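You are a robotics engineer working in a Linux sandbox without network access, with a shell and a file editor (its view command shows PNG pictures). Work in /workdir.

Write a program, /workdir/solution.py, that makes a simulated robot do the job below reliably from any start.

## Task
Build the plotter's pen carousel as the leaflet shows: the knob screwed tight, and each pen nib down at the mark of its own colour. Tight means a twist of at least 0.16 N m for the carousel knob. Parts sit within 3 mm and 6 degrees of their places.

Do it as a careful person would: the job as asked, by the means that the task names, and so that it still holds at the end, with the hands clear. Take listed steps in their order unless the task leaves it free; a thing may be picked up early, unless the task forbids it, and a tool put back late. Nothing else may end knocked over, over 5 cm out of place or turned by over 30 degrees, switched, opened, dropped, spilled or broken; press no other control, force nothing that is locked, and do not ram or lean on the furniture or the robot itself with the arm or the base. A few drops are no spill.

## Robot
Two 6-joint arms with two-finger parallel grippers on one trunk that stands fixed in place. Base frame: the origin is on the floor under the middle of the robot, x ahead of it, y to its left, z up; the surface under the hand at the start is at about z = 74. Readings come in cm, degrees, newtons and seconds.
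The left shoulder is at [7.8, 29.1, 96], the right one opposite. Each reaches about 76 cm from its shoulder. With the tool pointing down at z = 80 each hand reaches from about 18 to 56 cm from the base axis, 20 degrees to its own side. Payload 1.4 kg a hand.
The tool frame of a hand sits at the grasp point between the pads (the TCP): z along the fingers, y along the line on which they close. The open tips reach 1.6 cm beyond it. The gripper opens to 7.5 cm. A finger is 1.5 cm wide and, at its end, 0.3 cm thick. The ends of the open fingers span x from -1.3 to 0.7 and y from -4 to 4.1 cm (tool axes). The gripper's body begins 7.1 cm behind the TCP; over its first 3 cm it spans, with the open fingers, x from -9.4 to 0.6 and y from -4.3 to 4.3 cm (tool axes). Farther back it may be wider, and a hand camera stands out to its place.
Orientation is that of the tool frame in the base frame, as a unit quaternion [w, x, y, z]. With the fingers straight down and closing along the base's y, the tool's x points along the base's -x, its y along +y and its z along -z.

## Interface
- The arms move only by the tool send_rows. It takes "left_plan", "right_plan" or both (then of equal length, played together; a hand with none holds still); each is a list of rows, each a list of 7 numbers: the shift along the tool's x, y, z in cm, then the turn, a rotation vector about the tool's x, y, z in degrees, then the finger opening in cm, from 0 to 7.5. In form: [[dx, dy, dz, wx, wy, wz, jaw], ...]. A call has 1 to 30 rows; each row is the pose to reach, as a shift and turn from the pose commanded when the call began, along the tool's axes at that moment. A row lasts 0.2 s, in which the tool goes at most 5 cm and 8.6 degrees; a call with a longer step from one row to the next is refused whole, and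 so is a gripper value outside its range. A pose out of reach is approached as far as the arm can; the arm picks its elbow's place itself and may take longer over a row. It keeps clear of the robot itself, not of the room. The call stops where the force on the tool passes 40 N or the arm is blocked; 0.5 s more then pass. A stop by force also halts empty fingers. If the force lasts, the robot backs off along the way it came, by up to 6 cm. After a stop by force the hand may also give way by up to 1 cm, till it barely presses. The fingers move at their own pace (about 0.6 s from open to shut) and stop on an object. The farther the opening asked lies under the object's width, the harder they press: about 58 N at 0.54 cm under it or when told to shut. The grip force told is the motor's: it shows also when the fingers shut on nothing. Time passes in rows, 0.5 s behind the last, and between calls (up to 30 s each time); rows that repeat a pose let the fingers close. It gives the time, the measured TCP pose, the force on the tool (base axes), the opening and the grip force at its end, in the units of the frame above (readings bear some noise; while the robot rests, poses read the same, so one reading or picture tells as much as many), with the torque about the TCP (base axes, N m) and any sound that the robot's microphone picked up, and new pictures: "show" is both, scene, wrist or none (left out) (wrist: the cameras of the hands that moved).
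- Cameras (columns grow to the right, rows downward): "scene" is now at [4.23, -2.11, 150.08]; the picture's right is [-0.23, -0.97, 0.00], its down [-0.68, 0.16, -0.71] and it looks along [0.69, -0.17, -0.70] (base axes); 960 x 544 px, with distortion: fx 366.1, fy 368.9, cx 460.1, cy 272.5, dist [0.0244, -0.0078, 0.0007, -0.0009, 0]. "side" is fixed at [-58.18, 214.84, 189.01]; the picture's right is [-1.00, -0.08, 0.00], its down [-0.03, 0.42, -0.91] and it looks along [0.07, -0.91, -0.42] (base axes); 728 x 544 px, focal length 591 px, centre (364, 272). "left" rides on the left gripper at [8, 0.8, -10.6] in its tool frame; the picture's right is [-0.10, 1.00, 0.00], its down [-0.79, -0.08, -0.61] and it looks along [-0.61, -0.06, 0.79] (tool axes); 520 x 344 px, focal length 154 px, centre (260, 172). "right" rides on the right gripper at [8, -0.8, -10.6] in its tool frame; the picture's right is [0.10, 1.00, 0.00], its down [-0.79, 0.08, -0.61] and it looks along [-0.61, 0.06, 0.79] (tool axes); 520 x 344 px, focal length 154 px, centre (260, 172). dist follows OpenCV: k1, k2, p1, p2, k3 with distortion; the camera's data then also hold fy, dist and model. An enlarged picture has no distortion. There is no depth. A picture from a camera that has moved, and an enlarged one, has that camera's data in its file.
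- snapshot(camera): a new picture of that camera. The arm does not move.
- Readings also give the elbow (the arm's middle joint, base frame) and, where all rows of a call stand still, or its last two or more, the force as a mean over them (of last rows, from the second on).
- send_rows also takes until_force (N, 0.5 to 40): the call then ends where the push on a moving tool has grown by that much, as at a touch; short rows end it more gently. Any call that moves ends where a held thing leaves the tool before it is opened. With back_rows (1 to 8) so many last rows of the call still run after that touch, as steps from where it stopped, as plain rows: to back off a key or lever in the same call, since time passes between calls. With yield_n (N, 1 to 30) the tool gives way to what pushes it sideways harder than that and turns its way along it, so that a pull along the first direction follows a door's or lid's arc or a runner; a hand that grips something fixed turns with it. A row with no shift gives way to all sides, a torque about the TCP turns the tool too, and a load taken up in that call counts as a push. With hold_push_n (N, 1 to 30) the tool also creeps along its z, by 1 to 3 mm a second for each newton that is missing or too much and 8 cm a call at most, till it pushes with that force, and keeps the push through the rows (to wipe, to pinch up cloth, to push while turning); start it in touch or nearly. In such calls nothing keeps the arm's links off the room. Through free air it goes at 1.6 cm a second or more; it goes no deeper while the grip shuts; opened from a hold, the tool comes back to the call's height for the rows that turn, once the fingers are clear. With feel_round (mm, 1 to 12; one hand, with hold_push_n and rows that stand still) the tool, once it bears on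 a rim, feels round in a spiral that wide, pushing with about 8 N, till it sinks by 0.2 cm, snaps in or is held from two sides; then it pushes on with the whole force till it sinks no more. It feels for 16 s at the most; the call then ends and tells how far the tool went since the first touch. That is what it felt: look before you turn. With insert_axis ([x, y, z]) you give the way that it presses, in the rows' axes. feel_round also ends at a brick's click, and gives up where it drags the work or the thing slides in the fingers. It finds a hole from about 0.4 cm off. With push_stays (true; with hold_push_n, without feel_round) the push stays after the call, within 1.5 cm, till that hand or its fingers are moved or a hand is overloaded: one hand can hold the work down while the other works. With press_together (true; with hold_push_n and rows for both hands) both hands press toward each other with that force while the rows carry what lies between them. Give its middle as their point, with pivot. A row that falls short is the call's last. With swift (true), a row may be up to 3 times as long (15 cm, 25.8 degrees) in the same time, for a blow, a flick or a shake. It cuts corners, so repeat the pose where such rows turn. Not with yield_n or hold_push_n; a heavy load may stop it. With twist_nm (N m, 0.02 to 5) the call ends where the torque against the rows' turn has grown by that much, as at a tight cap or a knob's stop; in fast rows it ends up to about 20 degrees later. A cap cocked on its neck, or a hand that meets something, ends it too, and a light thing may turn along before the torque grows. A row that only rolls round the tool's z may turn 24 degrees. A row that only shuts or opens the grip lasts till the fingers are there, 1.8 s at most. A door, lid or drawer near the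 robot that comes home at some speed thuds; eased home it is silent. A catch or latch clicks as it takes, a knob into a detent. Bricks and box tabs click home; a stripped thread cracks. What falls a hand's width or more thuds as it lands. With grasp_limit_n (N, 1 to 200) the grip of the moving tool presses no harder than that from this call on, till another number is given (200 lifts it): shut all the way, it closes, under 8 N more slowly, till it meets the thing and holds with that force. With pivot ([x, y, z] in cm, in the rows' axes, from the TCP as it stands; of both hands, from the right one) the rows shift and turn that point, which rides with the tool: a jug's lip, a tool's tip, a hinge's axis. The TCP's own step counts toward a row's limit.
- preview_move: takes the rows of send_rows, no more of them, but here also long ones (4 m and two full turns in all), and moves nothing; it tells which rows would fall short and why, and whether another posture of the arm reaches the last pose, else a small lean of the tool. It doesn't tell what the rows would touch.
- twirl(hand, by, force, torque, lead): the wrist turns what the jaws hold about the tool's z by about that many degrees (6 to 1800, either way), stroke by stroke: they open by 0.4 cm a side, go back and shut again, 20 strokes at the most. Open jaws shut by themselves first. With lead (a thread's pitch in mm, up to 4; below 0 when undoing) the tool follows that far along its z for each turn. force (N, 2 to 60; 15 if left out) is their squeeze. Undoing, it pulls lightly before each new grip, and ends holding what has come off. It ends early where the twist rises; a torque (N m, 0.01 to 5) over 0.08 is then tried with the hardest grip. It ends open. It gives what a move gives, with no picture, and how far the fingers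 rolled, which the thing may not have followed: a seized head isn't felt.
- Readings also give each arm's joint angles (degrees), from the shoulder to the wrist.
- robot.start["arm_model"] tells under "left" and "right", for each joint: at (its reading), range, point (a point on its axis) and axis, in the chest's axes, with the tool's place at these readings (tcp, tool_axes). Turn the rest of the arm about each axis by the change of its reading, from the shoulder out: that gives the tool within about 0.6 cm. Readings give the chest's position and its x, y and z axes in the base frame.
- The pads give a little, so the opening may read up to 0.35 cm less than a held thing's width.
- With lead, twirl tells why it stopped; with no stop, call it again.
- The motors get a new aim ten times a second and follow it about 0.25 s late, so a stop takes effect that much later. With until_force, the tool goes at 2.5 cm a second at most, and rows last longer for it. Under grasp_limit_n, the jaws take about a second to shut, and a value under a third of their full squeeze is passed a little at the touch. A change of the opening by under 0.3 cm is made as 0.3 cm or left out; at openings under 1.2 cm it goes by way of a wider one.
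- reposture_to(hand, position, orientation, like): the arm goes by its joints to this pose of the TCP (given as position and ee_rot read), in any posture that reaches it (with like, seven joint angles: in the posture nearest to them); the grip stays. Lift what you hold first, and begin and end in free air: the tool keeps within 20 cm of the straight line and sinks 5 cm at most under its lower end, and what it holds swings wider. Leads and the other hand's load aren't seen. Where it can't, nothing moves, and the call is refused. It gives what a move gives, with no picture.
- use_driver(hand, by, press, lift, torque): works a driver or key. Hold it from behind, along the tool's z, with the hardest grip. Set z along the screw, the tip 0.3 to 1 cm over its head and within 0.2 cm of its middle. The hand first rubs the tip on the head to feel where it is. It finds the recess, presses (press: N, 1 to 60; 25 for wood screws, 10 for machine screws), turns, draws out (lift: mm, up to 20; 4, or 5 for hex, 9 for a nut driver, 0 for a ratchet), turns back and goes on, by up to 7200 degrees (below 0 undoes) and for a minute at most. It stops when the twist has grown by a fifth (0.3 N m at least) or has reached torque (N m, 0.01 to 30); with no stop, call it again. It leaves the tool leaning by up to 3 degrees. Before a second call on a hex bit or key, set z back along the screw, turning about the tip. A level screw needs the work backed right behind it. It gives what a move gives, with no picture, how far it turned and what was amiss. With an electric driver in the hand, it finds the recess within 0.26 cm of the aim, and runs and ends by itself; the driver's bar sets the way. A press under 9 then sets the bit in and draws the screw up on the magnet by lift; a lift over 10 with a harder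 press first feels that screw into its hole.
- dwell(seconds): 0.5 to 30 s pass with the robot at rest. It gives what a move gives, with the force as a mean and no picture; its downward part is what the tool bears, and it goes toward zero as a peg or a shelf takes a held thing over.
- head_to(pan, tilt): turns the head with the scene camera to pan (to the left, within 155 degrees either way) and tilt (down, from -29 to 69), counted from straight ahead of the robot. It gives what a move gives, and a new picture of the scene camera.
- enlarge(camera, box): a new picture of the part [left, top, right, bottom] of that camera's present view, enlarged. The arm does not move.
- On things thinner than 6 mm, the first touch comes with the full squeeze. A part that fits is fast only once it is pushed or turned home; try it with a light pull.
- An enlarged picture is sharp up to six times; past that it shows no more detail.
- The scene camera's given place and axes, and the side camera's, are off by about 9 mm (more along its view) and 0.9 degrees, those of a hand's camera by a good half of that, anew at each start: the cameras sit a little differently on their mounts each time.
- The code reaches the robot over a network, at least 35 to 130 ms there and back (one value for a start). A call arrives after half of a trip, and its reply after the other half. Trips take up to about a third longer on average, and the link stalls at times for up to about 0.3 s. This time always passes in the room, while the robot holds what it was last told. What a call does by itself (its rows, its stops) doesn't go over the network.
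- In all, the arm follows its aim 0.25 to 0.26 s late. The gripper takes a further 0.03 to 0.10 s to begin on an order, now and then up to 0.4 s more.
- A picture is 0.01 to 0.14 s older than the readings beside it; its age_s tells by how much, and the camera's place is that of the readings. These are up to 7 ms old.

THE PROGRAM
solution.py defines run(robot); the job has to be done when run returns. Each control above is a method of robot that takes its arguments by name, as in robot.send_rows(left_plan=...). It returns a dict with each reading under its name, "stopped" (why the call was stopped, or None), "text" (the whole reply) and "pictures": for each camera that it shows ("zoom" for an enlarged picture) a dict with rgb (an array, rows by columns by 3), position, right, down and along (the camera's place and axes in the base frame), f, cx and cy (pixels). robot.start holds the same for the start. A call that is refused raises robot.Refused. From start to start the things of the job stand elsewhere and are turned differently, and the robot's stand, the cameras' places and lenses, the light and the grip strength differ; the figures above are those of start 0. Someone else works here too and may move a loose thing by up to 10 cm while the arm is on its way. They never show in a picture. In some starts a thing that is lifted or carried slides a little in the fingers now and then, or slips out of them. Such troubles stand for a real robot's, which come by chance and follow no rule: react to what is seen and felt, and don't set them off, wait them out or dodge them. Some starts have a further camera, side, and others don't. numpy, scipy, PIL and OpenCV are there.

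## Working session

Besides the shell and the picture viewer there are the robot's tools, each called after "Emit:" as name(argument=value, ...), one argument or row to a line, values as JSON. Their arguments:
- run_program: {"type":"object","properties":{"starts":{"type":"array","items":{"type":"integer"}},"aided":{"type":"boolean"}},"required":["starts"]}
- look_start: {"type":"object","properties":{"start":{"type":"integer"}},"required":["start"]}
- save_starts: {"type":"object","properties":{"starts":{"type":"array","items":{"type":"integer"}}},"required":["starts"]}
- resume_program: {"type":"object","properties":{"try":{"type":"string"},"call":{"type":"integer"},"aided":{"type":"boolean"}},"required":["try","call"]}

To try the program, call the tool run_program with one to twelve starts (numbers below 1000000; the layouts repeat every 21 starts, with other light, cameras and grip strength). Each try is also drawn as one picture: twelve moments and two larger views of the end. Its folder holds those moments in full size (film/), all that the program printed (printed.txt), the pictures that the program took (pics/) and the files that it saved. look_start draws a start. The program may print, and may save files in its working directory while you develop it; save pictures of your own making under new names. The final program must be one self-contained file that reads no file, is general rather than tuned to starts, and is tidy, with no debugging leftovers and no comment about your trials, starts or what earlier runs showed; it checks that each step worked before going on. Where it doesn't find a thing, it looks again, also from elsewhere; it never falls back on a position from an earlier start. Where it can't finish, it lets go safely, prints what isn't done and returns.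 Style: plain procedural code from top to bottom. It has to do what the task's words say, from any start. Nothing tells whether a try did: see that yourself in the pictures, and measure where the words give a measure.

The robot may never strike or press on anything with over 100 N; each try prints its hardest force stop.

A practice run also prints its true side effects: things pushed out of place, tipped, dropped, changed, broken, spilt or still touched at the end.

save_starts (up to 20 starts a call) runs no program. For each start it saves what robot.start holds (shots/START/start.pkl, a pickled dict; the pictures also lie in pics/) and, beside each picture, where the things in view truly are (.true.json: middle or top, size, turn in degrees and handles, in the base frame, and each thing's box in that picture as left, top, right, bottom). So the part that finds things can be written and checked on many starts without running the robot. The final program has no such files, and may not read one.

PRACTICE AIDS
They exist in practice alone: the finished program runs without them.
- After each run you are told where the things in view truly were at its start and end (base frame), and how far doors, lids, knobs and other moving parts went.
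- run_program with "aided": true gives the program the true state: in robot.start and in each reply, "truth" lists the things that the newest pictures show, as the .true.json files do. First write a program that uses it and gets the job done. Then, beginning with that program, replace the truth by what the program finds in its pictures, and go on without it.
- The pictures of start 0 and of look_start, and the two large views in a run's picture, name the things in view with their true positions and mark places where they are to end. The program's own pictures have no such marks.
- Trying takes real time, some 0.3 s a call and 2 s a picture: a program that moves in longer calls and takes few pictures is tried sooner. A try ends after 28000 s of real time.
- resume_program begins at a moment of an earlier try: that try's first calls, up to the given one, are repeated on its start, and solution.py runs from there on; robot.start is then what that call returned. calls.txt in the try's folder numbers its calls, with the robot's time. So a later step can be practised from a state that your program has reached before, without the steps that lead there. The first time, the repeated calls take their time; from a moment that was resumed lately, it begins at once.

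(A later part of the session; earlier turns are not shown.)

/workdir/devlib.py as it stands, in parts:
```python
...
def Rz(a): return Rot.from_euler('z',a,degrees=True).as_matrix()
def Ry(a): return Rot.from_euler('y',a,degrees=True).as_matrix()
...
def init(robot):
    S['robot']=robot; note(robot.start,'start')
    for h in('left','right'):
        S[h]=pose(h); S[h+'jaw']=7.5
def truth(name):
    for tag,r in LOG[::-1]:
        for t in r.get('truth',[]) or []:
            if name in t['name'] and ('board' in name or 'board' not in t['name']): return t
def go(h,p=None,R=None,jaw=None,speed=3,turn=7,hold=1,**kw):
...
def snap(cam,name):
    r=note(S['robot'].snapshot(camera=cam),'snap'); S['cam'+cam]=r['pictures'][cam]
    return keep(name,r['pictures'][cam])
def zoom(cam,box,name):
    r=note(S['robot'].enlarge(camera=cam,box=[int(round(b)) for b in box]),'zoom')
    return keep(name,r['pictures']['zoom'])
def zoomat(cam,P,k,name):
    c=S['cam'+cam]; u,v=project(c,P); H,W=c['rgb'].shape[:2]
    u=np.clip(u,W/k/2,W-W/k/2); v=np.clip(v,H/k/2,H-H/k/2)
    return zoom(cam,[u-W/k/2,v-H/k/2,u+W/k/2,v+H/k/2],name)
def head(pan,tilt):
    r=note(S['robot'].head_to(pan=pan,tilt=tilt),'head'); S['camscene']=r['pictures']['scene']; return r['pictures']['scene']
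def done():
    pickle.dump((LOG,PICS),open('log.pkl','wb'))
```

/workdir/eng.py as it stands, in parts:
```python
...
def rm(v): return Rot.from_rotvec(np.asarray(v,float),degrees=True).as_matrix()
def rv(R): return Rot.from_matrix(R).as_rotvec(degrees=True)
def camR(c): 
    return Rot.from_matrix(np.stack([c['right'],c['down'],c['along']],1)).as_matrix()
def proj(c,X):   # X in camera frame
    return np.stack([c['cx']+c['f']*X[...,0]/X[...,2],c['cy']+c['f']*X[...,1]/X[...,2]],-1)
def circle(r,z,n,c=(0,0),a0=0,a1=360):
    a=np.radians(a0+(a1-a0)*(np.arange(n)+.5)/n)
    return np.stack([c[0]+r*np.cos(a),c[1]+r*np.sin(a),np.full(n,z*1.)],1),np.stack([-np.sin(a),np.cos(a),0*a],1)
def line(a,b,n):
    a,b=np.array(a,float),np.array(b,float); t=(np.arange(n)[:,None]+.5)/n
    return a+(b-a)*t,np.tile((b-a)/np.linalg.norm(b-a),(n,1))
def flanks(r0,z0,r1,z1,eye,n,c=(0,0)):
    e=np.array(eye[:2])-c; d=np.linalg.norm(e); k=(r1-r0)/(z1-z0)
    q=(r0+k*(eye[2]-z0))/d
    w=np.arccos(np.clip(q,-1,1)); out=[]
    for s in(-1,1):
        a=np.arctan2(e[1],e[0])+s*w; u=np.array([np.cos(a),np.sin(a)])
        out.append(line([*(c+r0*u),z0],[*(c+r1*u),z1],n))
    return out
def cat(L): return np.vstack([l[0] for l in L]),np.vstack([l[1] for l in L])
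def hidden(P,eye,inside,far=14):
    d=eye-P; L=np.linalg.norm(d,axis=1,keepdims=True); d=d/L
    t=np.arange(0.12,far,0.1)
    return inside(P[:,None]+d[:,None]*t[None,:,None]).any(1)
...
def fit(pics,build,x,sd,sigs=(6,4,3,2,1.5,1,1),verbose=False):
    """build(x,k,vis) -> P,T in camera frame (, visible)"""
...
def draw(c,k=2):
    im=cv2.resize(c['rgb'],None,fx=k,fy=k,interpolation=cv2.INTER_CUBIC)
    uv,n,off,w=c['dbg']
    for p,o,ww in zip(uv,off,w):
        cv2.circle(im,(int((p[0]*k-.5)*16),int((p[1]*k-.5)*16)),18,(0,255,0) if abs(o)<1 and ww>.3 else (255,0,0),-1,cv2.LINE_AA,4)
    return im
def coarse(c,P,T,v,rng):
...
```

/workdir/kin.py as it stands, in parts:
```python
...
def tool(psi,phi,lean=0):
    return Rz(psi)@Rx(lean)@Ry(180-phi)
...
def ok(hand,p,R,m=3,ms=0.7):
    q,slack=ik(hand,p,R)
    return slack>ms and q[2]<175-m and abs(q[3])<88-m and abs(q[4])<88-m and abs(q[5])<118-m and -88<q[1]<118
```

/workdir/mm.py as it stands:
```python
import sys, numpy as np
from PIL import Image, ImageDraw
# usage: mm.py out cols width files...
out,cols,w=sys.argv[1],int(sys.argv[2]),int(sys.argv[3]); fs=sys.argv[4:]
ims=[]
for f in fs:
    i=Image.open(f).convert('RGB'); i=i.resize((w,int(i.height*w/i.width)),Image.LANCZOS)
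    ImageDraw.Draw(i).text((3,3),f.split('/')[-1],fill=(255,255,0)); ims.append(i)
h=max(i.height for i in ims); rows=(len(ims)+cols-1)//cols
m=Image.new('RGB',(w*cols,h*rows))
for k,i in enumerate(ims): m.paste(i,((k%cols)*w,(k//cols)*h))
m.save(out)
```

Emit:
run_program(
  starts=[4],
  aided=true,
)

```text
start 4: the program ran to its end; ended at 66 s after 71 calls; force stops 0; side effects: none; picture: runs/006_start4/film.png
truly, at the start (base frame, cm): carousel base middle [51.8, -14.7, 77.6], turned -87.0 degrees; spacer tube middle [56.1, -35.4, 76.2], turned -35.0 degrees; guide disc middle [56.6, 6.9, 75.7], turned -104.0 degrees; black carousel pen middle [47.5, 12.9, 79.2], turned -92.0 degrees; red carousel pen middle [46.9, -40.3, 79.2], turned -89.0 degrees; orange carousel pen middle [47.1, -49.1, 79.2], turned -89.0 degrees; yellow carousel pen middle [47.8, 21.7, 79.2], turned -92.0 degrees; green carousel pen middle [47.3, 8.5, 79.2], turned -92.0 degrees; blue carousel pen middle [46.9, -35.9, 79.2], turned -89.0 degrees; purple carousel pen middle [47.6, 17.3, 79.2], turned -92.0 degrees; pink carousel pen middle [47.0, -44.7, 79.2], turned -89.0 degrees; carousel knob middle [56.7, -48.7, 76.0], turned 115.0 degrees; carousel disc board middle [53.9, 14.9, 76.6], turned -92.0 degrees; carousel knob board middle [53.4, -42.4, 76.6], turned -89.0 degrees; small yellow t-shirt middle [34.7, 45.8, 77.5], its own corners (two of the hem, then the upper outer ends) [[26.9, 45.1, 74.5], [34.1, 46.1, 74.5], [39.7, 35.7, 74.5], [29.3, 53.3, 74.5]], the middle of its top edge [43.2, 43.4, 74.9], 21% lying open; shirt tote middle [45.2, 44.5, 77.0], turned -90.0 degrees
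truly, at the end (base frame, cm): carousel base middle [51.8, -14.7, 77.6], turned -87.0 degrees; spacer tube middle [56.1, -35.4, 76.2], turned -35.0 degrees; guide disc middle [56.6, 6.9, 75.7], turned -104.0 degrees; black carousel pen middle [47.5, 12.9, 79.2], turned -92.0 degrees; red carousel pen middle [46.9, -40.3, 79.2], turned -89.0 degrees; orange carousel pen middle [47.1, -49.1, 79.2], turned -89.0 degrees; yellow carousel pen middle [47.8, 21.7, 79.2], turned -92.0 degrees; green carousel pen middle [47.3, 8.5, 79.2], turned -92.0 degrees; blue carousel pen middle [46.9, -35.9, 79.2], turned -89.0 degrees; purple carousel pen middle [47.6, 17.3, 79.2], turned -92.0 degrees; pink carousel pen middle [47.0, -44.7, 79.2], turned -89.0 degrees; carousel knob middle [56.7, -48.7, 76.0], turned 115.0 degrees; carousel disc board middle [53.9, 14.9, 76.6], turned -92.0 degrees; carousel knob board middle [53.4, -42.4, 76.6], turned -89.0 degrees; small green t-shirt middle [55.6, 45.2, 77.6], its own corners (two of the hem, then the upper outer ends) [[53.8, 44.4, 76.5], [55.9, 43.8, 74.5], [57.5, 51.3, 74.5], [58.0, 34.8, 75.2]], the middle of its top edge [61.8, 44.9, 74.5], 20% lying open; shirt tote middle [45.2, 44.5, 77.0], turned -90.0 degrees
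```

```bash
cd /workdir/runs/006*; python3 ../../mm.py ../../pics/a.png 3 520 w_tube?.png w_knob?.png w_red?.png w_disc?.png
```

```text
(no output)
```

View /workdir/pics/a.png

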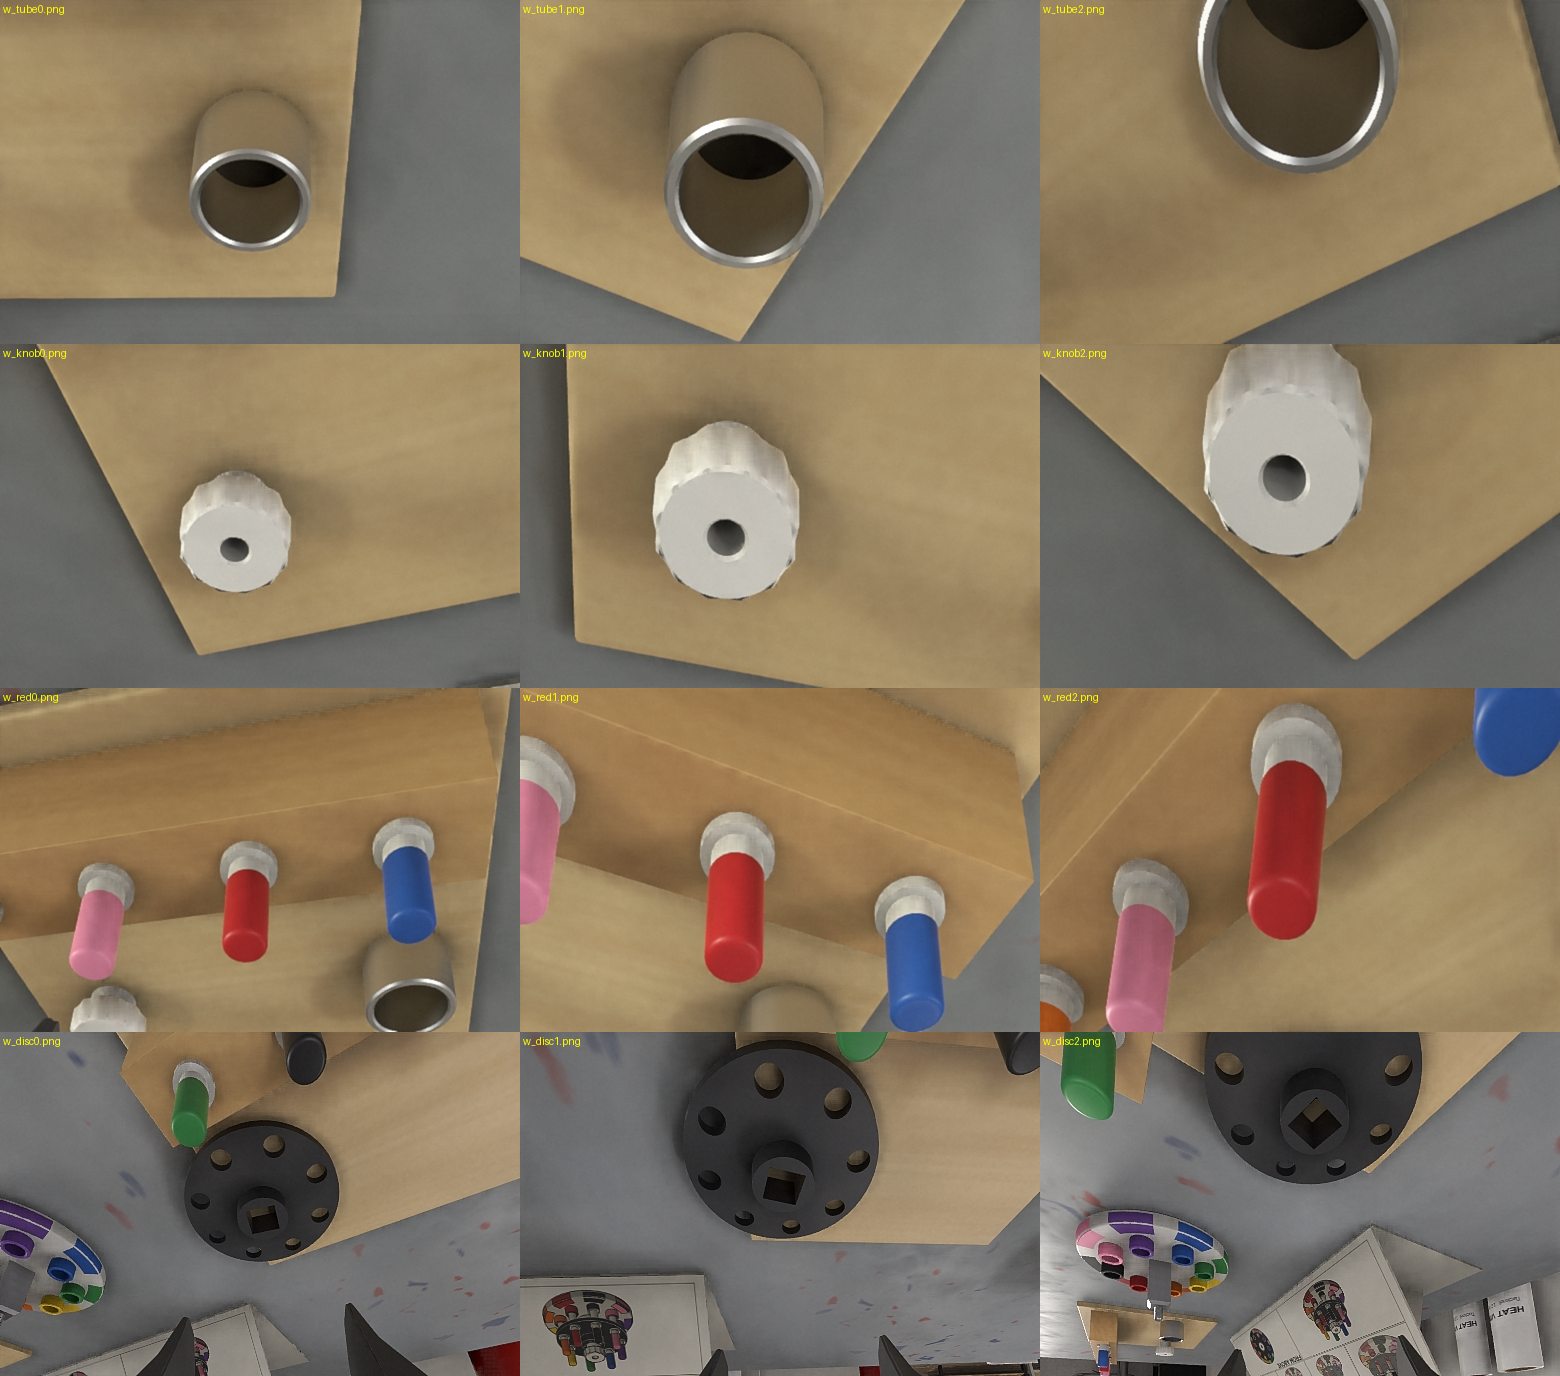

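```bash
cd /workdir; cat > fitbase.py <<'EOF'
from eng import *
from PIL import Image
LOG,PP=pickle.load(open('runs/005_start0/log.pkl','rb'))
LOG,P6=pickle.load(open('runs/006_start4/log.pkl','rb')); PP.update(P6)
names='hb rc ro ri hc mi mo ma ps hp pa rs R zt zs'.split()
g0=np.array([1.0,4.3,0.92,0.63,2.05,5.38,6.55,14.4,1.0,5.6,0,0.38,6.8,0.8,7.3]); NG=len(g0)
def base_model(g,eye,vis):
    hb,rc,ro,ri,hc,mi,mo,ma,ps,hp,pa,rs,R,zt,zs=g; L=[]
    for k in range(8):
        a=45*k+22.5; u=np.array([np.cos(np.radians(a)),np.sin(np.radians(a))]); c=rc*u
        L+=[circle(ro,hc,16,c),circle(ri,hc,14,c),circle(ro,hb,12,c)]+flanks(ro,hb,ro,hc,eye,3,c)
        L+=[circle(mi,hb,6,a0=a-ma,a1=a+ma),circle(mo,hb,6,a0=a-ma,a1=a+ma),circle(R,zt,6,a0=a-ma,a1=a+ma),circle(R,0.05,6,a0=a-ma,a1=a+ma)]
        for s in(-1,1):
            w=np.array([np.cos(np.radians(a+s*ma)),np.sin(np.radians(a+s*ma))]); L.append(line([*(mi*w),hb],[*(mo*w),hb],4))
    cs=[ps*2**.5*np.array([np.cos(np.radians(pa+45+90*k)),np.sin(np.radians(pa+45+90*k))]) for k in range(4)]
    for k in range(4): L+=[line([*cs[k],hb],[*cs[k],hp],12),line([*cs[k],hp],[*cs[k-1],hp],6),line([*cs[k],hb],[*cs[k-1],hb],6)]
    L+=flanks(rs,6.1,rs,7.1,eye,4)+[circle(rs-.08,zs,8)]
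    P,T=cat(L)
    if not vis: return P,T,None
    def inside(Q):
        x,y,z=Q[...,0],Q[...,1],Q[...,2]; a=np.arctan2(y,x); r=np.hypot(x,y); b=(a)%(np.pi/4)-np.pi/8
        d=np.hypot(r*np.cos(b)-rc,r*np.sin(b)); b2=(a-np.radians(pa)+np.pi/4)%(np.pi/2)-np.pi/4
        return ((d<ro-.02)&(z<hc-.02))|((r*np.cos(b2)<ps-.02)&(z<hp-.02))|((r<rs-.02)&(z<7.2))|((r<R-.03)&(z<hb-.02))
    return P,T,~hidden(P,eye,inside)
def tr(c):
    for t in c['state']['truth']:
        if t['name']=='carousel base': return np.array([*t['centre'][:2],74.]),t['yaw']
keys=['h_base','base6b','z0','z1','z3','z4','w_base0','w_base1','w_base2']
pics=[PP[k] for k in keys]
def mk(c,d,g,vis):
    p,yaw=tr(c); Rb=rm([0,0,yaw]); Rc=camR(c)@rm(d[:3]); pc=c['position']+d[3:6]
    eye=Rb.T@(pc-p); P,T,v=base_model(g,eye,vis); M=Rc.T@Rb
    return (P-eye)@M.T,T@M.T,v
if __name__=='__main__':
  D=[]
  for k,c in zip(keys,pics):
    best=max([(coarse(c,*mk(c,np.array([0,0,ro,*(c['along']*dz)]),g0,True),70),ro,dz) for ro in(-4,-2,0,2,4) for dz in(-1,0,1)],key=lambda b:b[0][0])
    (s,sh),ro,dz=best
    d=np.array([np.degrees(sh[1]/c['f']),-np.degrees(sh[0]/c['f']),ro,*(c['along']*dz)])
    d,sc,_=fit([c],lambda x,k,vis:mk(c,x,g0,vis),d,[5,5,5,2,2,2]); D.append(d)
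  x=np.hstack([g0]+D); sd=np.hstack([[.2,.2,.1,.1,.3,.3,.3,2,.2,.4,3,.1,.0001,.2,.3]]+[[5,5,5,2,2,2]]*len(D))
  x,sc,e=fit(pics,lambda x,k,vis:mk(pics[k],x[NG+6*k:NG+6+6*k],x[:NG],vis),x,sd,(4,3,3,2,2,1.5,1,1))
  print({n:round(float(v),3) for n,v in zip(names,x)},sc)
  for k,c,d in zip(keys,pics,x[NG:].reshape(-1,6)):
    st=c['state']; p=np.array(st['right_position']); q=st['right_ee_rot']; R=Rot.from_quat([*q[1:],q[0]]).as_matrix()
    Ew=camR(c)@rm(d[:3])@camR(c).T
    print(k,'cam shift',d[3:],'rot world',rv(Ew),'tool',R.T@rv(Ew),'tcp err',c['position']+d[3:]+Ew@(p-c['position'])-p,np.array(st['right_joint angles']).round())
  Image.fromarray(np.vstack([draw(pics[0])[150:900,400:1440],draw(pics[7])])).save('pics/a.png')
  pickle.dump(dict(zip(keys,x[NG:].reshape(-1,6))),open('camcorr.pkl','wb'))
EOF
python3 fitbase.py
```

```text
{'hb': 1.057, 'rc': 4.379, 'ro': 0.939, 'ri': 0.643, 'hc': 2.135, 'mi': 5.478, 'mo': 6.652, 'ma': 14.415, 'ps': 1.0, 'hp': 5.824, 'pa': 0.135, 'rs': 0.391, 'R': 6.8, 'zt': 0.052, 'zs': 7.414} 0.7152728646463573
h_base cam shift [ 1.79 -1.17 -1.84] rot world [ 0.02  0.52 -0.27] tool [0.15 0.49 0.27] tcp err [ 1.12 -1.23 -2.03] [-44.   2.   0. 102.  76.  90. -24.]
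base6b cam shift [ 0.64  0.78 -0.05] rot world [-0.59  0.08  0.23] tool [ 0.48  0.08 -0.42] tcp err [0.67 0.31 0.21] [  0. -15.   0. 131.  44.  90.   0.]
z0 cam shift [ 0.57 -0.62 -0.91] rot world [ 0.3  -3.66  4.95] tool [-0.76 -3.54 -4.98] tcp err [ 0.58  0.29 -0.23] [20. 44.  0. 68. 48. 90. -1.]
z1 cam shift [ 0.44 -0.48 -0.51] rot world [-0.79 -4.    4.41] tool [-0.77 -3.49 -4.83] tcp err [0.3  0.35 0.22] [20. 35.  0. 97. 14. 90. -0.]
z3 cam shift [-0.09 -0.88 -0.44] rot world [-1.08 -2.    4.12] tool [-1.94 -2.19 -3.69] tcp err [ 0.19 -0.05  0.04] [ 24.  37.   0.  91.  23. 111.  33.]
z4 cam shift [ 0.41 -0.51 -0.09] rot world [-2.02 -4.36  3.86] tool [-0.75 -3.44 -5.06] tcp err [0.07 0.29 0.63] [ 20.  29.   0. 115. -14.  90.  -0.]
w_base0 cam shift [ 1.11  0.25 -0.54] rot world [-1.33  2.1  -0.46] tool [0.74 2.41 0.17] tcp err [ 0.9   0.02 -1.03] [19. 29.  0. 91. 34. 90.  0.]
w_base1 cam shift [ 0.6   0.66 -0.48] rot world [-1.12  2.67 -0.34] tool [-0.82  2.61  0.99] tcp err [ 0.45  0.53 -1.03] [ 15.  31.   0.  92.  27.  71. -28.]
w_base2 cam shift [ 1.27 -0.51  0.42] rot world [ 0.42  5.55 -1.77] tool [1.74 5.52 0.81] tcp err [ 0.95 -0.89 -0.85] [ 24.  28.   0.  95.  17. 114.  27.]
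```

```bash
cd /workdir; cat > fitparts.py <<'EOF'
from eng import *
from PIL import Image
import sys
LOG,PP=pickle.load(open('runs/006_start4/log.pkl','rb'))
cc=pickle.load(open('camcorr.pkl','rb'))
def tube(g,eye):
    ro,ri,h,rt=g
    return [circle(ri,h,40),circle(rt,h,40),circle(ro,0.05,40),circle(ri,0,30)]+flanks(ro,.1,ro,h-.1,eye,12), lambda r,z,x,y:(r>ri+.02)&(r<ro-.02)&(z<h-.1)&(z>0)
def knob(g,eye):
    rw,rt,h,hw,rn,rh=g
    return [circle(rt,h,40),circle(rh,h,24),circle(rw,hw,40),circle(rn,0,30),circle(rw,h-.15,40)]+flanks(rw,hw,rw,h-.15,eye,8)+flanks(rn,0,rn,hw,eye,8), lambda r,z,x,y:((r<rw-.03)&(z>hw+.02)&(z<h-.17))|((r<rn-.02)&(z>0)&(z<h-.02))|((r<rt-.03)&(z>hw+.02)&(z<h-.02))
def pen(g,eye):
    rc,h,zc,rf,z1,z0,rt=g
    return [circle(rt,h,24),circle(rc,zc,24),circle(rf,z1,24),circle(rf,z0,24)]+flanks(rc,z1,rc,h-.15,eye,14), lambda r,z,x,y:((r<rc-.02)&(z<h-.1))|((r<rf-.02)&(z<z1-.02)&(z>z0))
def disc(g,eye):
    R,t,rc,rh,rb,h,s,pa=g; L=[circle(R,t,70),circle(R,0,70),circle(rb,h,30),circle(rb,t,30)]+flanks(rb,t,rb,h,eye,5)
    for k in range(8):
        a=np.radians(22.5+45*k); c=rc*np.array([np.cos(a),np.sin(a)]); L+=[circle(rh,t,14,c),circle(rh,0,14,c)]
    cs=[s*2**.5*np.array([np.cos(np.radians(pa+45+90*k)),np.sin(np.radians(pa+45+90*k))]) for k in range(4)]
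    L+=[line([*cs[k],h],[*cs[k-1],h],8) for k in range(4)]
    def ins(r,z,x,y):
        b=np.arctan2(y,x)%(np.pi/4)-np.pi/8
        return ((r<R-.02)&(z<t-.02)&(z>0)&(np.hypot(r*np.cos(b)-rc,r*np.sin(b))>rh+.02))|((r<rb-.02)&(z<h-.02))
    return L,ins
M=dict(tube=(tube,[1.7,1.48,2.8,1.66],[.1,.1,.001,.1],'tube'),knob=(knob,[1.52,1.4,2.4,1.1,1.0,.42],[.1,.1,.001,.3,.2,.1],'knob'),
 red=(pen,[.58,6.6,4.1,.85,3.6,3.3,.48],[.05,.001,.3,.05,.2,.001,.1],'red carousel pen'),disc=(disc,[5.45,.5,4.4,.64,1.7,1.8,1.04,0],[.001,.2,.1,.1,.2,.1,.1,3],'guide disc'))
outs=[]
for n,(fn,g0,gs,tn) in M.items():
    keys=['h_'+n]+[f'w_{n}{k}' for k in range(3)]; pics=[PP[k] for k in keys]; g0=np.array(g0); NG=len(g0)
    def mk(c,d,g,vis):
        t=[t for t in c['state']['truth'] if tn in t['name'] and 'board' not in t['name']][0]
        p=np.array([*t['centre'][:2],t['foot_top_z'][0]]); Rb=rm([0,0,t['yaw']]); Rc=camR(c)@rm(d[:3]); pc=c['position']+d[3:6]
        eye=Rb.T@(pc-p); L,ins=fn(g,eye); P,T=cat(L); Mx=Rc.T@Rb
        v=~hidden(P,eye,lambda Q:ins(np.hypot(Q[...,0],Q[...,1]),Q[...,2],Q[...,0],Q[...,1])) if vis else None
        return (P-eye)@Mx.T,T@Mx.T,v
    D=[]
    for k,c in zip(keys,pics):
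        d0=cc['h_base'] if k[0]=='h' else np.zeros(6)
        C=[]
        for ro in(-4,0,4):
          for dz in((-1.5,-.75,0,.75,1.5) if k[0]=='w' else (0,)):
            dd=d0+np.array([0,0,ro*(k[0]=='w'),*((lambda v:v/np.linalg.norm(v))(c['along']+c['right']*(260-c['cx'])/c['f']+c['down']*(172-c['cy'])/c['f'])*dz)])
            for it in range(2):
                s,sh=coarse(c,*mk(c,dd,g0,True),110 if it==0 else 15)
                P=mk(c,dd,g0,False)[0]; z=P[:,2].mean()
                dd=dd-np.array([0,0,0,*((c['right']*sh[0]+c['down']*sh[1])*z/c['f'])])
            C.append((s,dd))
        d=max(C,key=lambda b:b[0])[1]
        d,sc,_=fit([c],lambda x,k,vis:mk(c,x,g0,vis),d,[5,5,5,2,2,2] if k[0]=='w' else [.05,.05,.05,.2,.2,.2]); D.append(d)
    x=np.hstack([g0]+D); sd=np.hstack([gs,[.05,.05,.05,.2,.2,.2]]+[[5,5,5,2,2,2]]*3)
    x,sc,e=fit(pics,lambda x,k,vis:mk(pics[k],x[NG+6*k:NG+6+6*k],x[:NG],vis),x,sd,(4,3,3,2,2,1.5,1,1))
    print(n,x[:NG].round(3).tolist(),sc); print(x[NG:].reshape(-1,6))
    for c in pics[:3]:
        im=draw(c); m=(c['dbg'][0].mean(0)*2).astype(int); r=250; im=np.pad(im,((r,r),(r,r),(0,0)))
        outs.append(cv2.resize(im[m[1]:m[1]+2*r,m[0]:m[0]+2*r],(330,330),interpolation=cv2.INTER_AREA))
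Image.fromarray(np.hstack([np.vstack(outs[i:i+3]) for i in range(0,12,3)])).save('pics/a.png')
EOF
python3 fitparts.py
```

```text
tube [1.779, 1.471, 2.8, 1.635] 0.567361251528129
[[-0.49  0.23  0.17  1.8  -1.36 -1.53]
 [ 1.78  0.12  0.16  1.09  0.14 -0.27]
 [ 3.23  0.28  1.23  1.06  1.13  0.3 ]
 [ 2.06  0.38 -1.    0.49 -0.13  0.79]]
knob [1.648, 1.529, 2.4, 1.356, 0.936, 0.421] 0.5844209173180801
[[-0.52  0.23  0.17  1.84 -1.65 -1.76]
 [ 3.47  1.04  0.19  1.52 -0.06 -0.05]
 [ 0.49  0.13  4.92  0.9   0.47 -0.6 ]
 [ 3.16  0.34 -0.51  0.99 -0.61  0.05]]
red [0.607, 6.6, 4.207, 0.822, 3.608, 3.3, 0.533] 0.7254113701880566
[[-0.52  0.22  0.17  1.74 -1.41 -1.68]
 [ 3.16  0.26  0.36  1.4  -0.05 -0.05]
 [ 2.64  0.42  2.14  1.2   0.95 -0.09]
 [ 2.78  0.32 -0.75  1.01 -0.62 -0.04]]
disc [5.45, 0.582, 4.362, 0.661, 1.782, 1.775, 1.015, -0.056] 0.7620650414796664
[[-0.52  0.2   0.09  2.12 -1.15 -1.76]
 [ 0.36  2.35 -0.88 -0.77 -0.57 -0.01]
 [-0.4   2.35 -0.66 -0.45 -0.71 -0.24]
 [ 0.96  2.07 -1.4  -1.   -0.2  -0.21]]
```

View /workdir/pics/a.png

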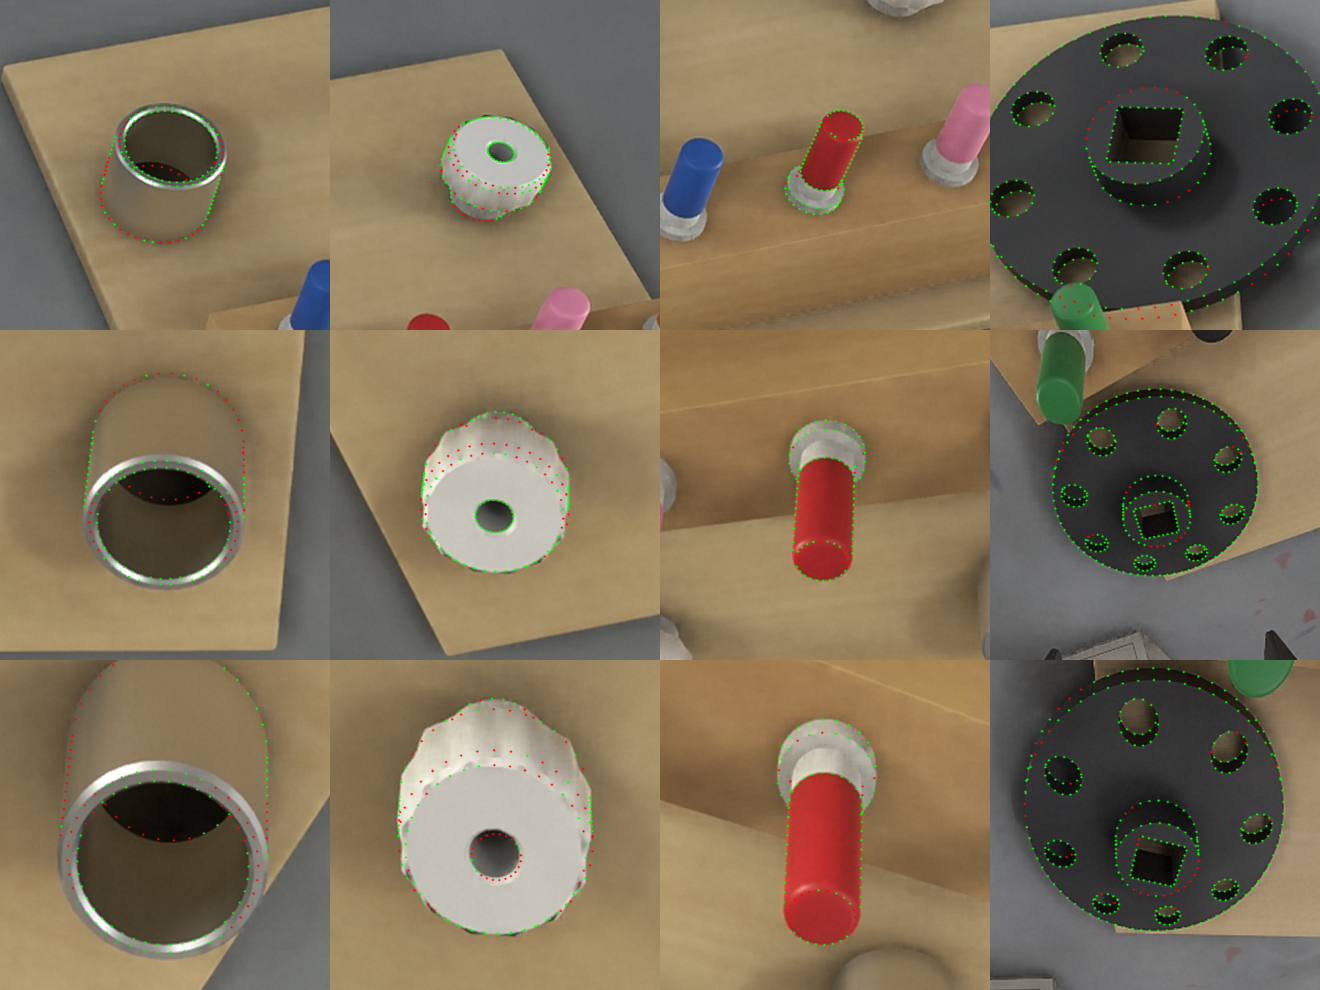

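```bash
cd /workdir; cat > post.py <<'EOF'
from fitbase import *
cc=pickle.load(open('camcorr.pkl','rb'))
outs=[]
for k in ['w_base1','z1','w_base2']:
    c=PP[k]; d=cc[k]; p,yaw=tr(c); Rb=rm([0,0,yaw]); Rc=camR(c)@rm(d[:3]); pc=c['position']+d[3:6]
    K=4; im=cv2.resize(c['rgb'],None,fx=K,fy=K,interpolation=cv2.INTER_CUBIC)
    f=lambda P:proj(c,(np.array(P,float)@Rb.T+p-pc)@Rc)*K
    for z in np.arange(5,7.6,.25):
        for s in((1,1),(1,-1),(-1,1),(-1,-1)):
            if z<6.1: u=f([*s,z]); cv2.circle(im,(int(u[0]),int(u[1])),2,(255,0,0) if z%1==0 else (255,255,0),-1)
        u=f([0,0,z]); cv2.circle(im,(int(u[0]),int(u[1])),2,(255,0,0) if z%1==0 else (0,255,0),-1)
    m=f([0,0,5.8]).astype(int); r=230; im=np.pad(im,((r,r),(r,r),(0,0))); outs.append(im[m[1]:m[1]+2*r,m[0]:m[0]+2*r])
Image.fromarray(np.hstack(outs)).save('pics/a.png')
EOF
python3 post.py
```

```text
(no output)
```

View /workdir/pics/a.png

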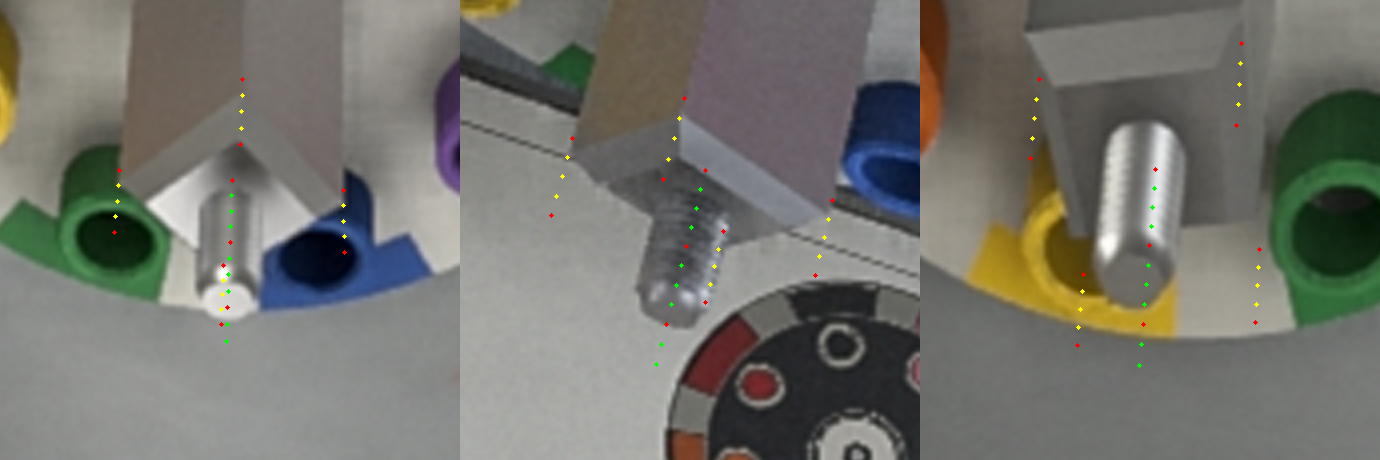

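```bash
cd /workdir; sed -i 's/^g0=.*/g0=np.array([1.4,4.4,0.94,0.64,2.48,5.5,6.68,14.4,1.0,5.55,0,0.39,6.8,1.25,7.25,0.1]); NG=len(g0)/; s/rs R zt zs/rs R zt zs zb/; s/R,zt,zs=g/R,zt,zs,zb=g/; s/circle(R,0.05,6/circle(R,zb,6/; s/\[.2,.2,.1,.1,.3,.3,.3,2,.2,.4,3,.1,.0001,.2,.3\]/[.0001,.0001,.1,.1,.3,.3,.3,2,.2,.4,3,.1,.1,.2,.3,.2]/' fitbase.py; python3 fitbase.py | cut -c1-260
```

```text
{'hb': 1.4, 'rc': 4.4, 'ro': 0.943, 'ri': 0.646, 'hc': 2.482, 'mi': 5.504, 'mo': 6.67, 'ma': 14.412, 'ps': 1.004, 'hp': 5.562, 'pa': 0.061, 'rs': 0.385, 'R': 6.795, 'zt': 1.265, 'zs': 7.253, 'zb': 0.155} 0.7810594664281306
h_base cam shift [ 1.57 -1.08 -1.16] rot world [ 0.    0.52 -0.27] tool [0.17 0.49 0.27] tcp err [ 0.89 -1.17 -1.33] [-44.   2.   0. 102.  76.  90. -24.]
base6b cam shift [0.37 0.83 0.65] rot world [-0.57  0.08  0.24] tool [ 0.45  0.07 -0.42] tcp err [0.41 0.39 0.89] [  0. -15.   0. 131.  44.  90.   0.]
z0 cam shift [ 0.51 -0.63 -0.48] rot world [ 0.33 -3.65  4.96] tool [-0.79 -3.55 -4.98] tcp err [0.52 0.29 0.19] [20. 44.  0. 68. 48. 90. -1.]
z1 cam shift [ 0.36 -0.47 -0.1 ] rot world [-0.81 -3.99  4.41] tool [-0.76 -3.47 -4.84] tcp err [0.22 0.36 0.62] [20. 35.  0. 97. 14. 90. -0.]
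z3 cam shift [-0.18 -0.84 -0.03] rot world [-1.08 -2.01  4.13] tool [-1.95 -2.19 -3.7 ] tcp err [ 0.1  -0.01  0.45] [ 24.  37.   0.  91.  23. 111.  33.]
z4 cam shift [ 0.33 -0.51  0.3 ] rot world [-1.99 -4.35  3.87] tool [-0.77 -3.44 -5.04] tcp err [-0.01  0.29  1.02] [ 20.  29.   0. 115. -14.  90.  -0.]
w_base0 cam shift [ 1.03  0.22 -0.13] rot world [-1.3   2.04 -0.45] tool [0.73 2.34 0.16] tcp err [ 0.83 -0.01 -0.61] [19. 29.  0. 91. 34. 90.  0.]
w_base1 cam shift [ 0.57  0.62 -0.07] rot world [-1.1   2.65 -0.33] tool [-0.83  2.59  0.99] tcp err [ 0.42  0.49 -0.62] [ 15.  31.   0.  92.  27.  71. -28.]
w_base2 cam shift [ 0.98 -0.41 -0.21] rot world [-1.33  1.44 -0.33] tool [ 1.36  1.15 -0.89] tcp err [ 0.92 -0.53 -0.5 ] [ 24.  28.   0.  95.  17. 114.  27.]
```

```bash
cd /workdir; cat > feas.py <<'EOF'
from kin import *
import json,glob
np.set_printoptions(precision=1,suppress=True)
def things(s):
    T={}
    for f in glob.glob(f'shots/{s}/pics/*.true.json'):
        for x in json.load(open(f))['things']: T[x['name']]=x
    return T
al=np.array([-.61,0,.79]); dn=np.array([-.79,0,-.61]); cc=np.array([8,0,-10.6])-1.25*al
def cam_pts(h):
    y=.8 if h=='left' else -.8
    P=[cc+[0,y,0]+1.25*(a*al+b*dn+c*np.array([0,1,0])) for a in(-1,0,1) for b in(-1,0,1) for c in(-1,0,1)]
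    P+=[np.array([-1.4,0,-12.5])*(1-t)+(cc+[0,y,0])*t+[0,0,.4] for t in np.linspace(0,1,8)]
    return np.array(P)
def fing(j):
    P=[]
    for s in(-1,1):
        for x,z,t in[(.55,1.55,.3),(-.7,1.55,.3),(-1.5,.8,.4),(.6,-1,.75),(-3,-1,.6),(.6,-3.5,1.7),(-5.6,-3.5,.6),(.6,-6,2.8),(-9.4,-5.4,1),(-9.4,-7,2.8)]:
            P+=[[x,s*j/2,z],[x,s*(j/2+t),z]]
    return np.array(P)
def clear(P,T):
    d=np.full(len(P),99.)
    for a,b in(('blue','orange'),('green','yellow')):
        A,B=np.array(T[a+' carousel pen']['centre'][:2]),np.array(T[b+' carousel pen']['centre'][:2]); m=(A+B)/2; u=(B-A)/np.linalg.norm(B-A); n=np.array([-u[1],u[0]]); n*=np.sign(n[0])
        s,t=(P[:,:2]-m)@u,(P[:,:2]-m)@n
        d=np.minimum(d,np.linalg.norm(np.maximum(np.stack([abs(s)-9,abs(t)-2,P[:,2]-79.2],1),0),axis=1))
        d=np.minimum(d,np.linalg.norm(np.maximum(np.stack([np.hypot(abs(abs(s)-4.4)-2.2,t)-.6,P[:,2]-82.5],1),0),axis=1))
    return d.min()
for s in range(20):
    T=things(s)
    for n,h in(('spacer tube','right'),('carousel knob','right'),('guide disc','left')):
        t=T[n]; p=np.array(t['centre']); p[2]+=0.9+(.7 if 'disc' in n else .3 if 'knob' in n else 0); d=p[:2]-[6,30 if h=='left' else -30]; az=np.degrees(np.arctan2(d[1],d[0]))
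        out=[]
        for leans in((0,),(-10,10),(-20,20)):
            best=(-1,)
            for dp in range(-90,91,5):
                for phi in range(0,60,3):
                  for le in leans:
                    R=tool(az+dp,phi,le)
                    if not ok(h,p,R,ms=.5): continue
                    C=cam_pts(h)@R.T+p
                    c=min(clear(np.vstack([C,fing(5)@R.T+p]),T),C[:,2].min()-74.8,2.5)
                    sc=c-.002*abs(dp)-.002*phi
                    if sc>best[0]: best=(sc,round(float(c),1),dp,phi,le)
            out.append(best[1:])
            if best[1]>=2.4: break
        if out[0][0]<2.4: print(s,n,p,round(np.linalg.norm(d),1),t['tilt'],out)
EOF
time python3 feas.py
```

```text
13 spacer tube [ 68.3 -52.9  76.7] 66.4 16 [(1.8, 25, 48, 0), (2.4, 30, 45, -10)]
real	0m9.769s
user	0m9.798s
sys	0m0.047s
```

```bash
cd /workdir; sed -i 's/if out\[0\]\[0\]<2.4: print/if np.linalg.norm(d)>56: print/' feas.py; python3 feas.py
```

```text
0 carousel knob [ 61.6 -49.2  77.2] 58.8 0 [(2.5, 20, 27, 0)]
1 spacer tube [ 63.8 -33.6  77.1] 57.9 0 [(2.5, -25, 24, 0)]
2 spacer tube [ 62.4 -48.8  76.9] 59.5 24 [(2.5, 30, 30, 0)]
2 carousel knob [ 60.8 -42.1  77.2] 56.1 0 [(2.5, -40, 21, 0)]
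2 guide disc [60.6 13.8 77.3] 57.0 0 [(2.5, -20, 21, 0)]
3 carousel knob [ 63.3 -58.3  76.6] 63.9 64 [(2.5, -20, 39, 0)]
3 guide disc [59.5  4.  77.3] 59.5 0 [(2.5, -20, 30, 0)]
5 carousel knob [ 61.6 -46.9  77.2] 58.1 0 [(2.5, -15, 24, 0)]
6 spacer tube [ 68.8 -37.2  76.8] 63.2 19 [(2.5, -40, 45, 0)]
6 carousel knob [ 61.8 -44.3  77.2] 57.6 0 [(2.5, 25, 24, 0)]
6 guide disc [61.6 12.1 77.3] 58.4 0 [(2.5, -50, 33, 0)]
7 carousel knob [ 61.8 -53.1  77.2] 60.4 0 [(2.5, -25, 33, 0)]
8 spacer tube [ 58.6 -49.9  77.1] 56.2 0 [(2.5, -40, 21, 0)]
8 carousel knob [ 59.3 -58.6  77.2] 60.5 0 [(2.5, 45, 39, 0)]
8 guide disc [58.  -0.2 77.3] 60.1 0 [(2.5, -35, 33, 0)]
9 spacer tube [ 63.4 -55.6  76.8] 62.8 17 [(2.5, -35, 42, 0)]
9 guide disc [63.5  5.8 77.2] 62.4 8 [(2.5, -20, 36, 0)]
10 spacer tube [ 62.6 -47.8  76.8] 59.3 17 [(2.5, 15, 27, 0)]
11 carousel knob [ 64.9 -44.9  76.7] 60.8 90 [(2.5, 0, 30, 0)]
11 guide disc [63.1 22.7 77.3] 57.6 0 [(2.5, -5, 24, 0)]
12 spacer tube [ 62.5 -39.1  77.1] 57.2 0 [(2.5, 10, 21, 0)]
13 spacer tube [ 68.3 -52.9  76.7] 66.4 16 [(1.8, 25, 48, 0), (2.4, 30, 45, -10)]
13 carousel knob [ 58.6 -53.8  76.4] 57.7 0 [(2.5, 0, 24, 0)]
13 guide disc [67.5  7.5 77.3] 65.5 0 [(2.4, -30, 48, 0)]
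14 guide disc [63.7 23.9 77.3] 58.0 0 [(2.5, -10, 24, 0)]
15 guide disc [63.1 19.7 77.3] 58.0 0 [(2.5, -5, 24, 0)]
16 spacer tube [ 68.8 -38.1  76.9] 63.3 25 [(2.5, -35, 42, 0)]
16 carousel knob [ 65.8 -44.4  77.2] 61.5 0 [(2.5, -45, 42, 0)]
16 guide disc [68.5 24.3 77.2] 62.8 7 [(2.5, -20, 36, 0)]
17 carousel knob [ 68.  -50.2  77.2] 65.2 0 [(2.5, -25, 45, 0)]
17 guide disc [59.9  5.8 77.3] 59.1 0 [(2.5, 20, 27, 0)]
18 spacer tube [ 64.6 -25.5  77.1] 58.8 0 [(2.5, -20, 27, 0)]
18 guide disc [64.9 19.5 77.3] 59.8 0 [(2.5, 50, 39, 0)]
19 carousel knob [ 59.5 -47.   77.2] 56.1 0 [(2.5, 10, 21, 0)]
19 guide disc [62.  13.2 77.3] 58.5 0 [(2.5, -50, 33, 0)]
```

```bash
cd /workdir
cat > e4.py <<'EOF'
def run(robot):
    init(robot)
    go('left',[19,51,100],tool(55,10))
    go('right',[19,-51,100],tool(-55,10))
    head(-12,59)
    zoom('scene',[200,120,720,415],'over')
    for n in ['base','disc','tube','knob','black','red']:
        zoomat('scene',truth(n)['centre'],6,'h_'+n)
    b=np.array(truth('base')['centre'])
    zoomat('scene',b+[22,7,10],3,'leaf')
    for h,s in(('left',1),('right',-1)):
        go(h,[34,s*18,92],tool(-s*20,5))
        snap(h,'tmp'); zoom(h,[195,125,325,211],h+'_f75')
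        go(h,jaw=3,hold=3); zoom(h,[195,125,325,211],h+'_f30')
        go(h,[42,b[1]+s*8,89],tool(-s*45,20),jaw=7.5)
        snap(h,'tmp'); zoomat(h,truth('base')['centre'],3,h+'_base')
        go(h,[19,s*51,100],tool(s*55,10))
    done()
EOF
cat devlib.py e4.py > solution.py
```

```text
(no output)
```

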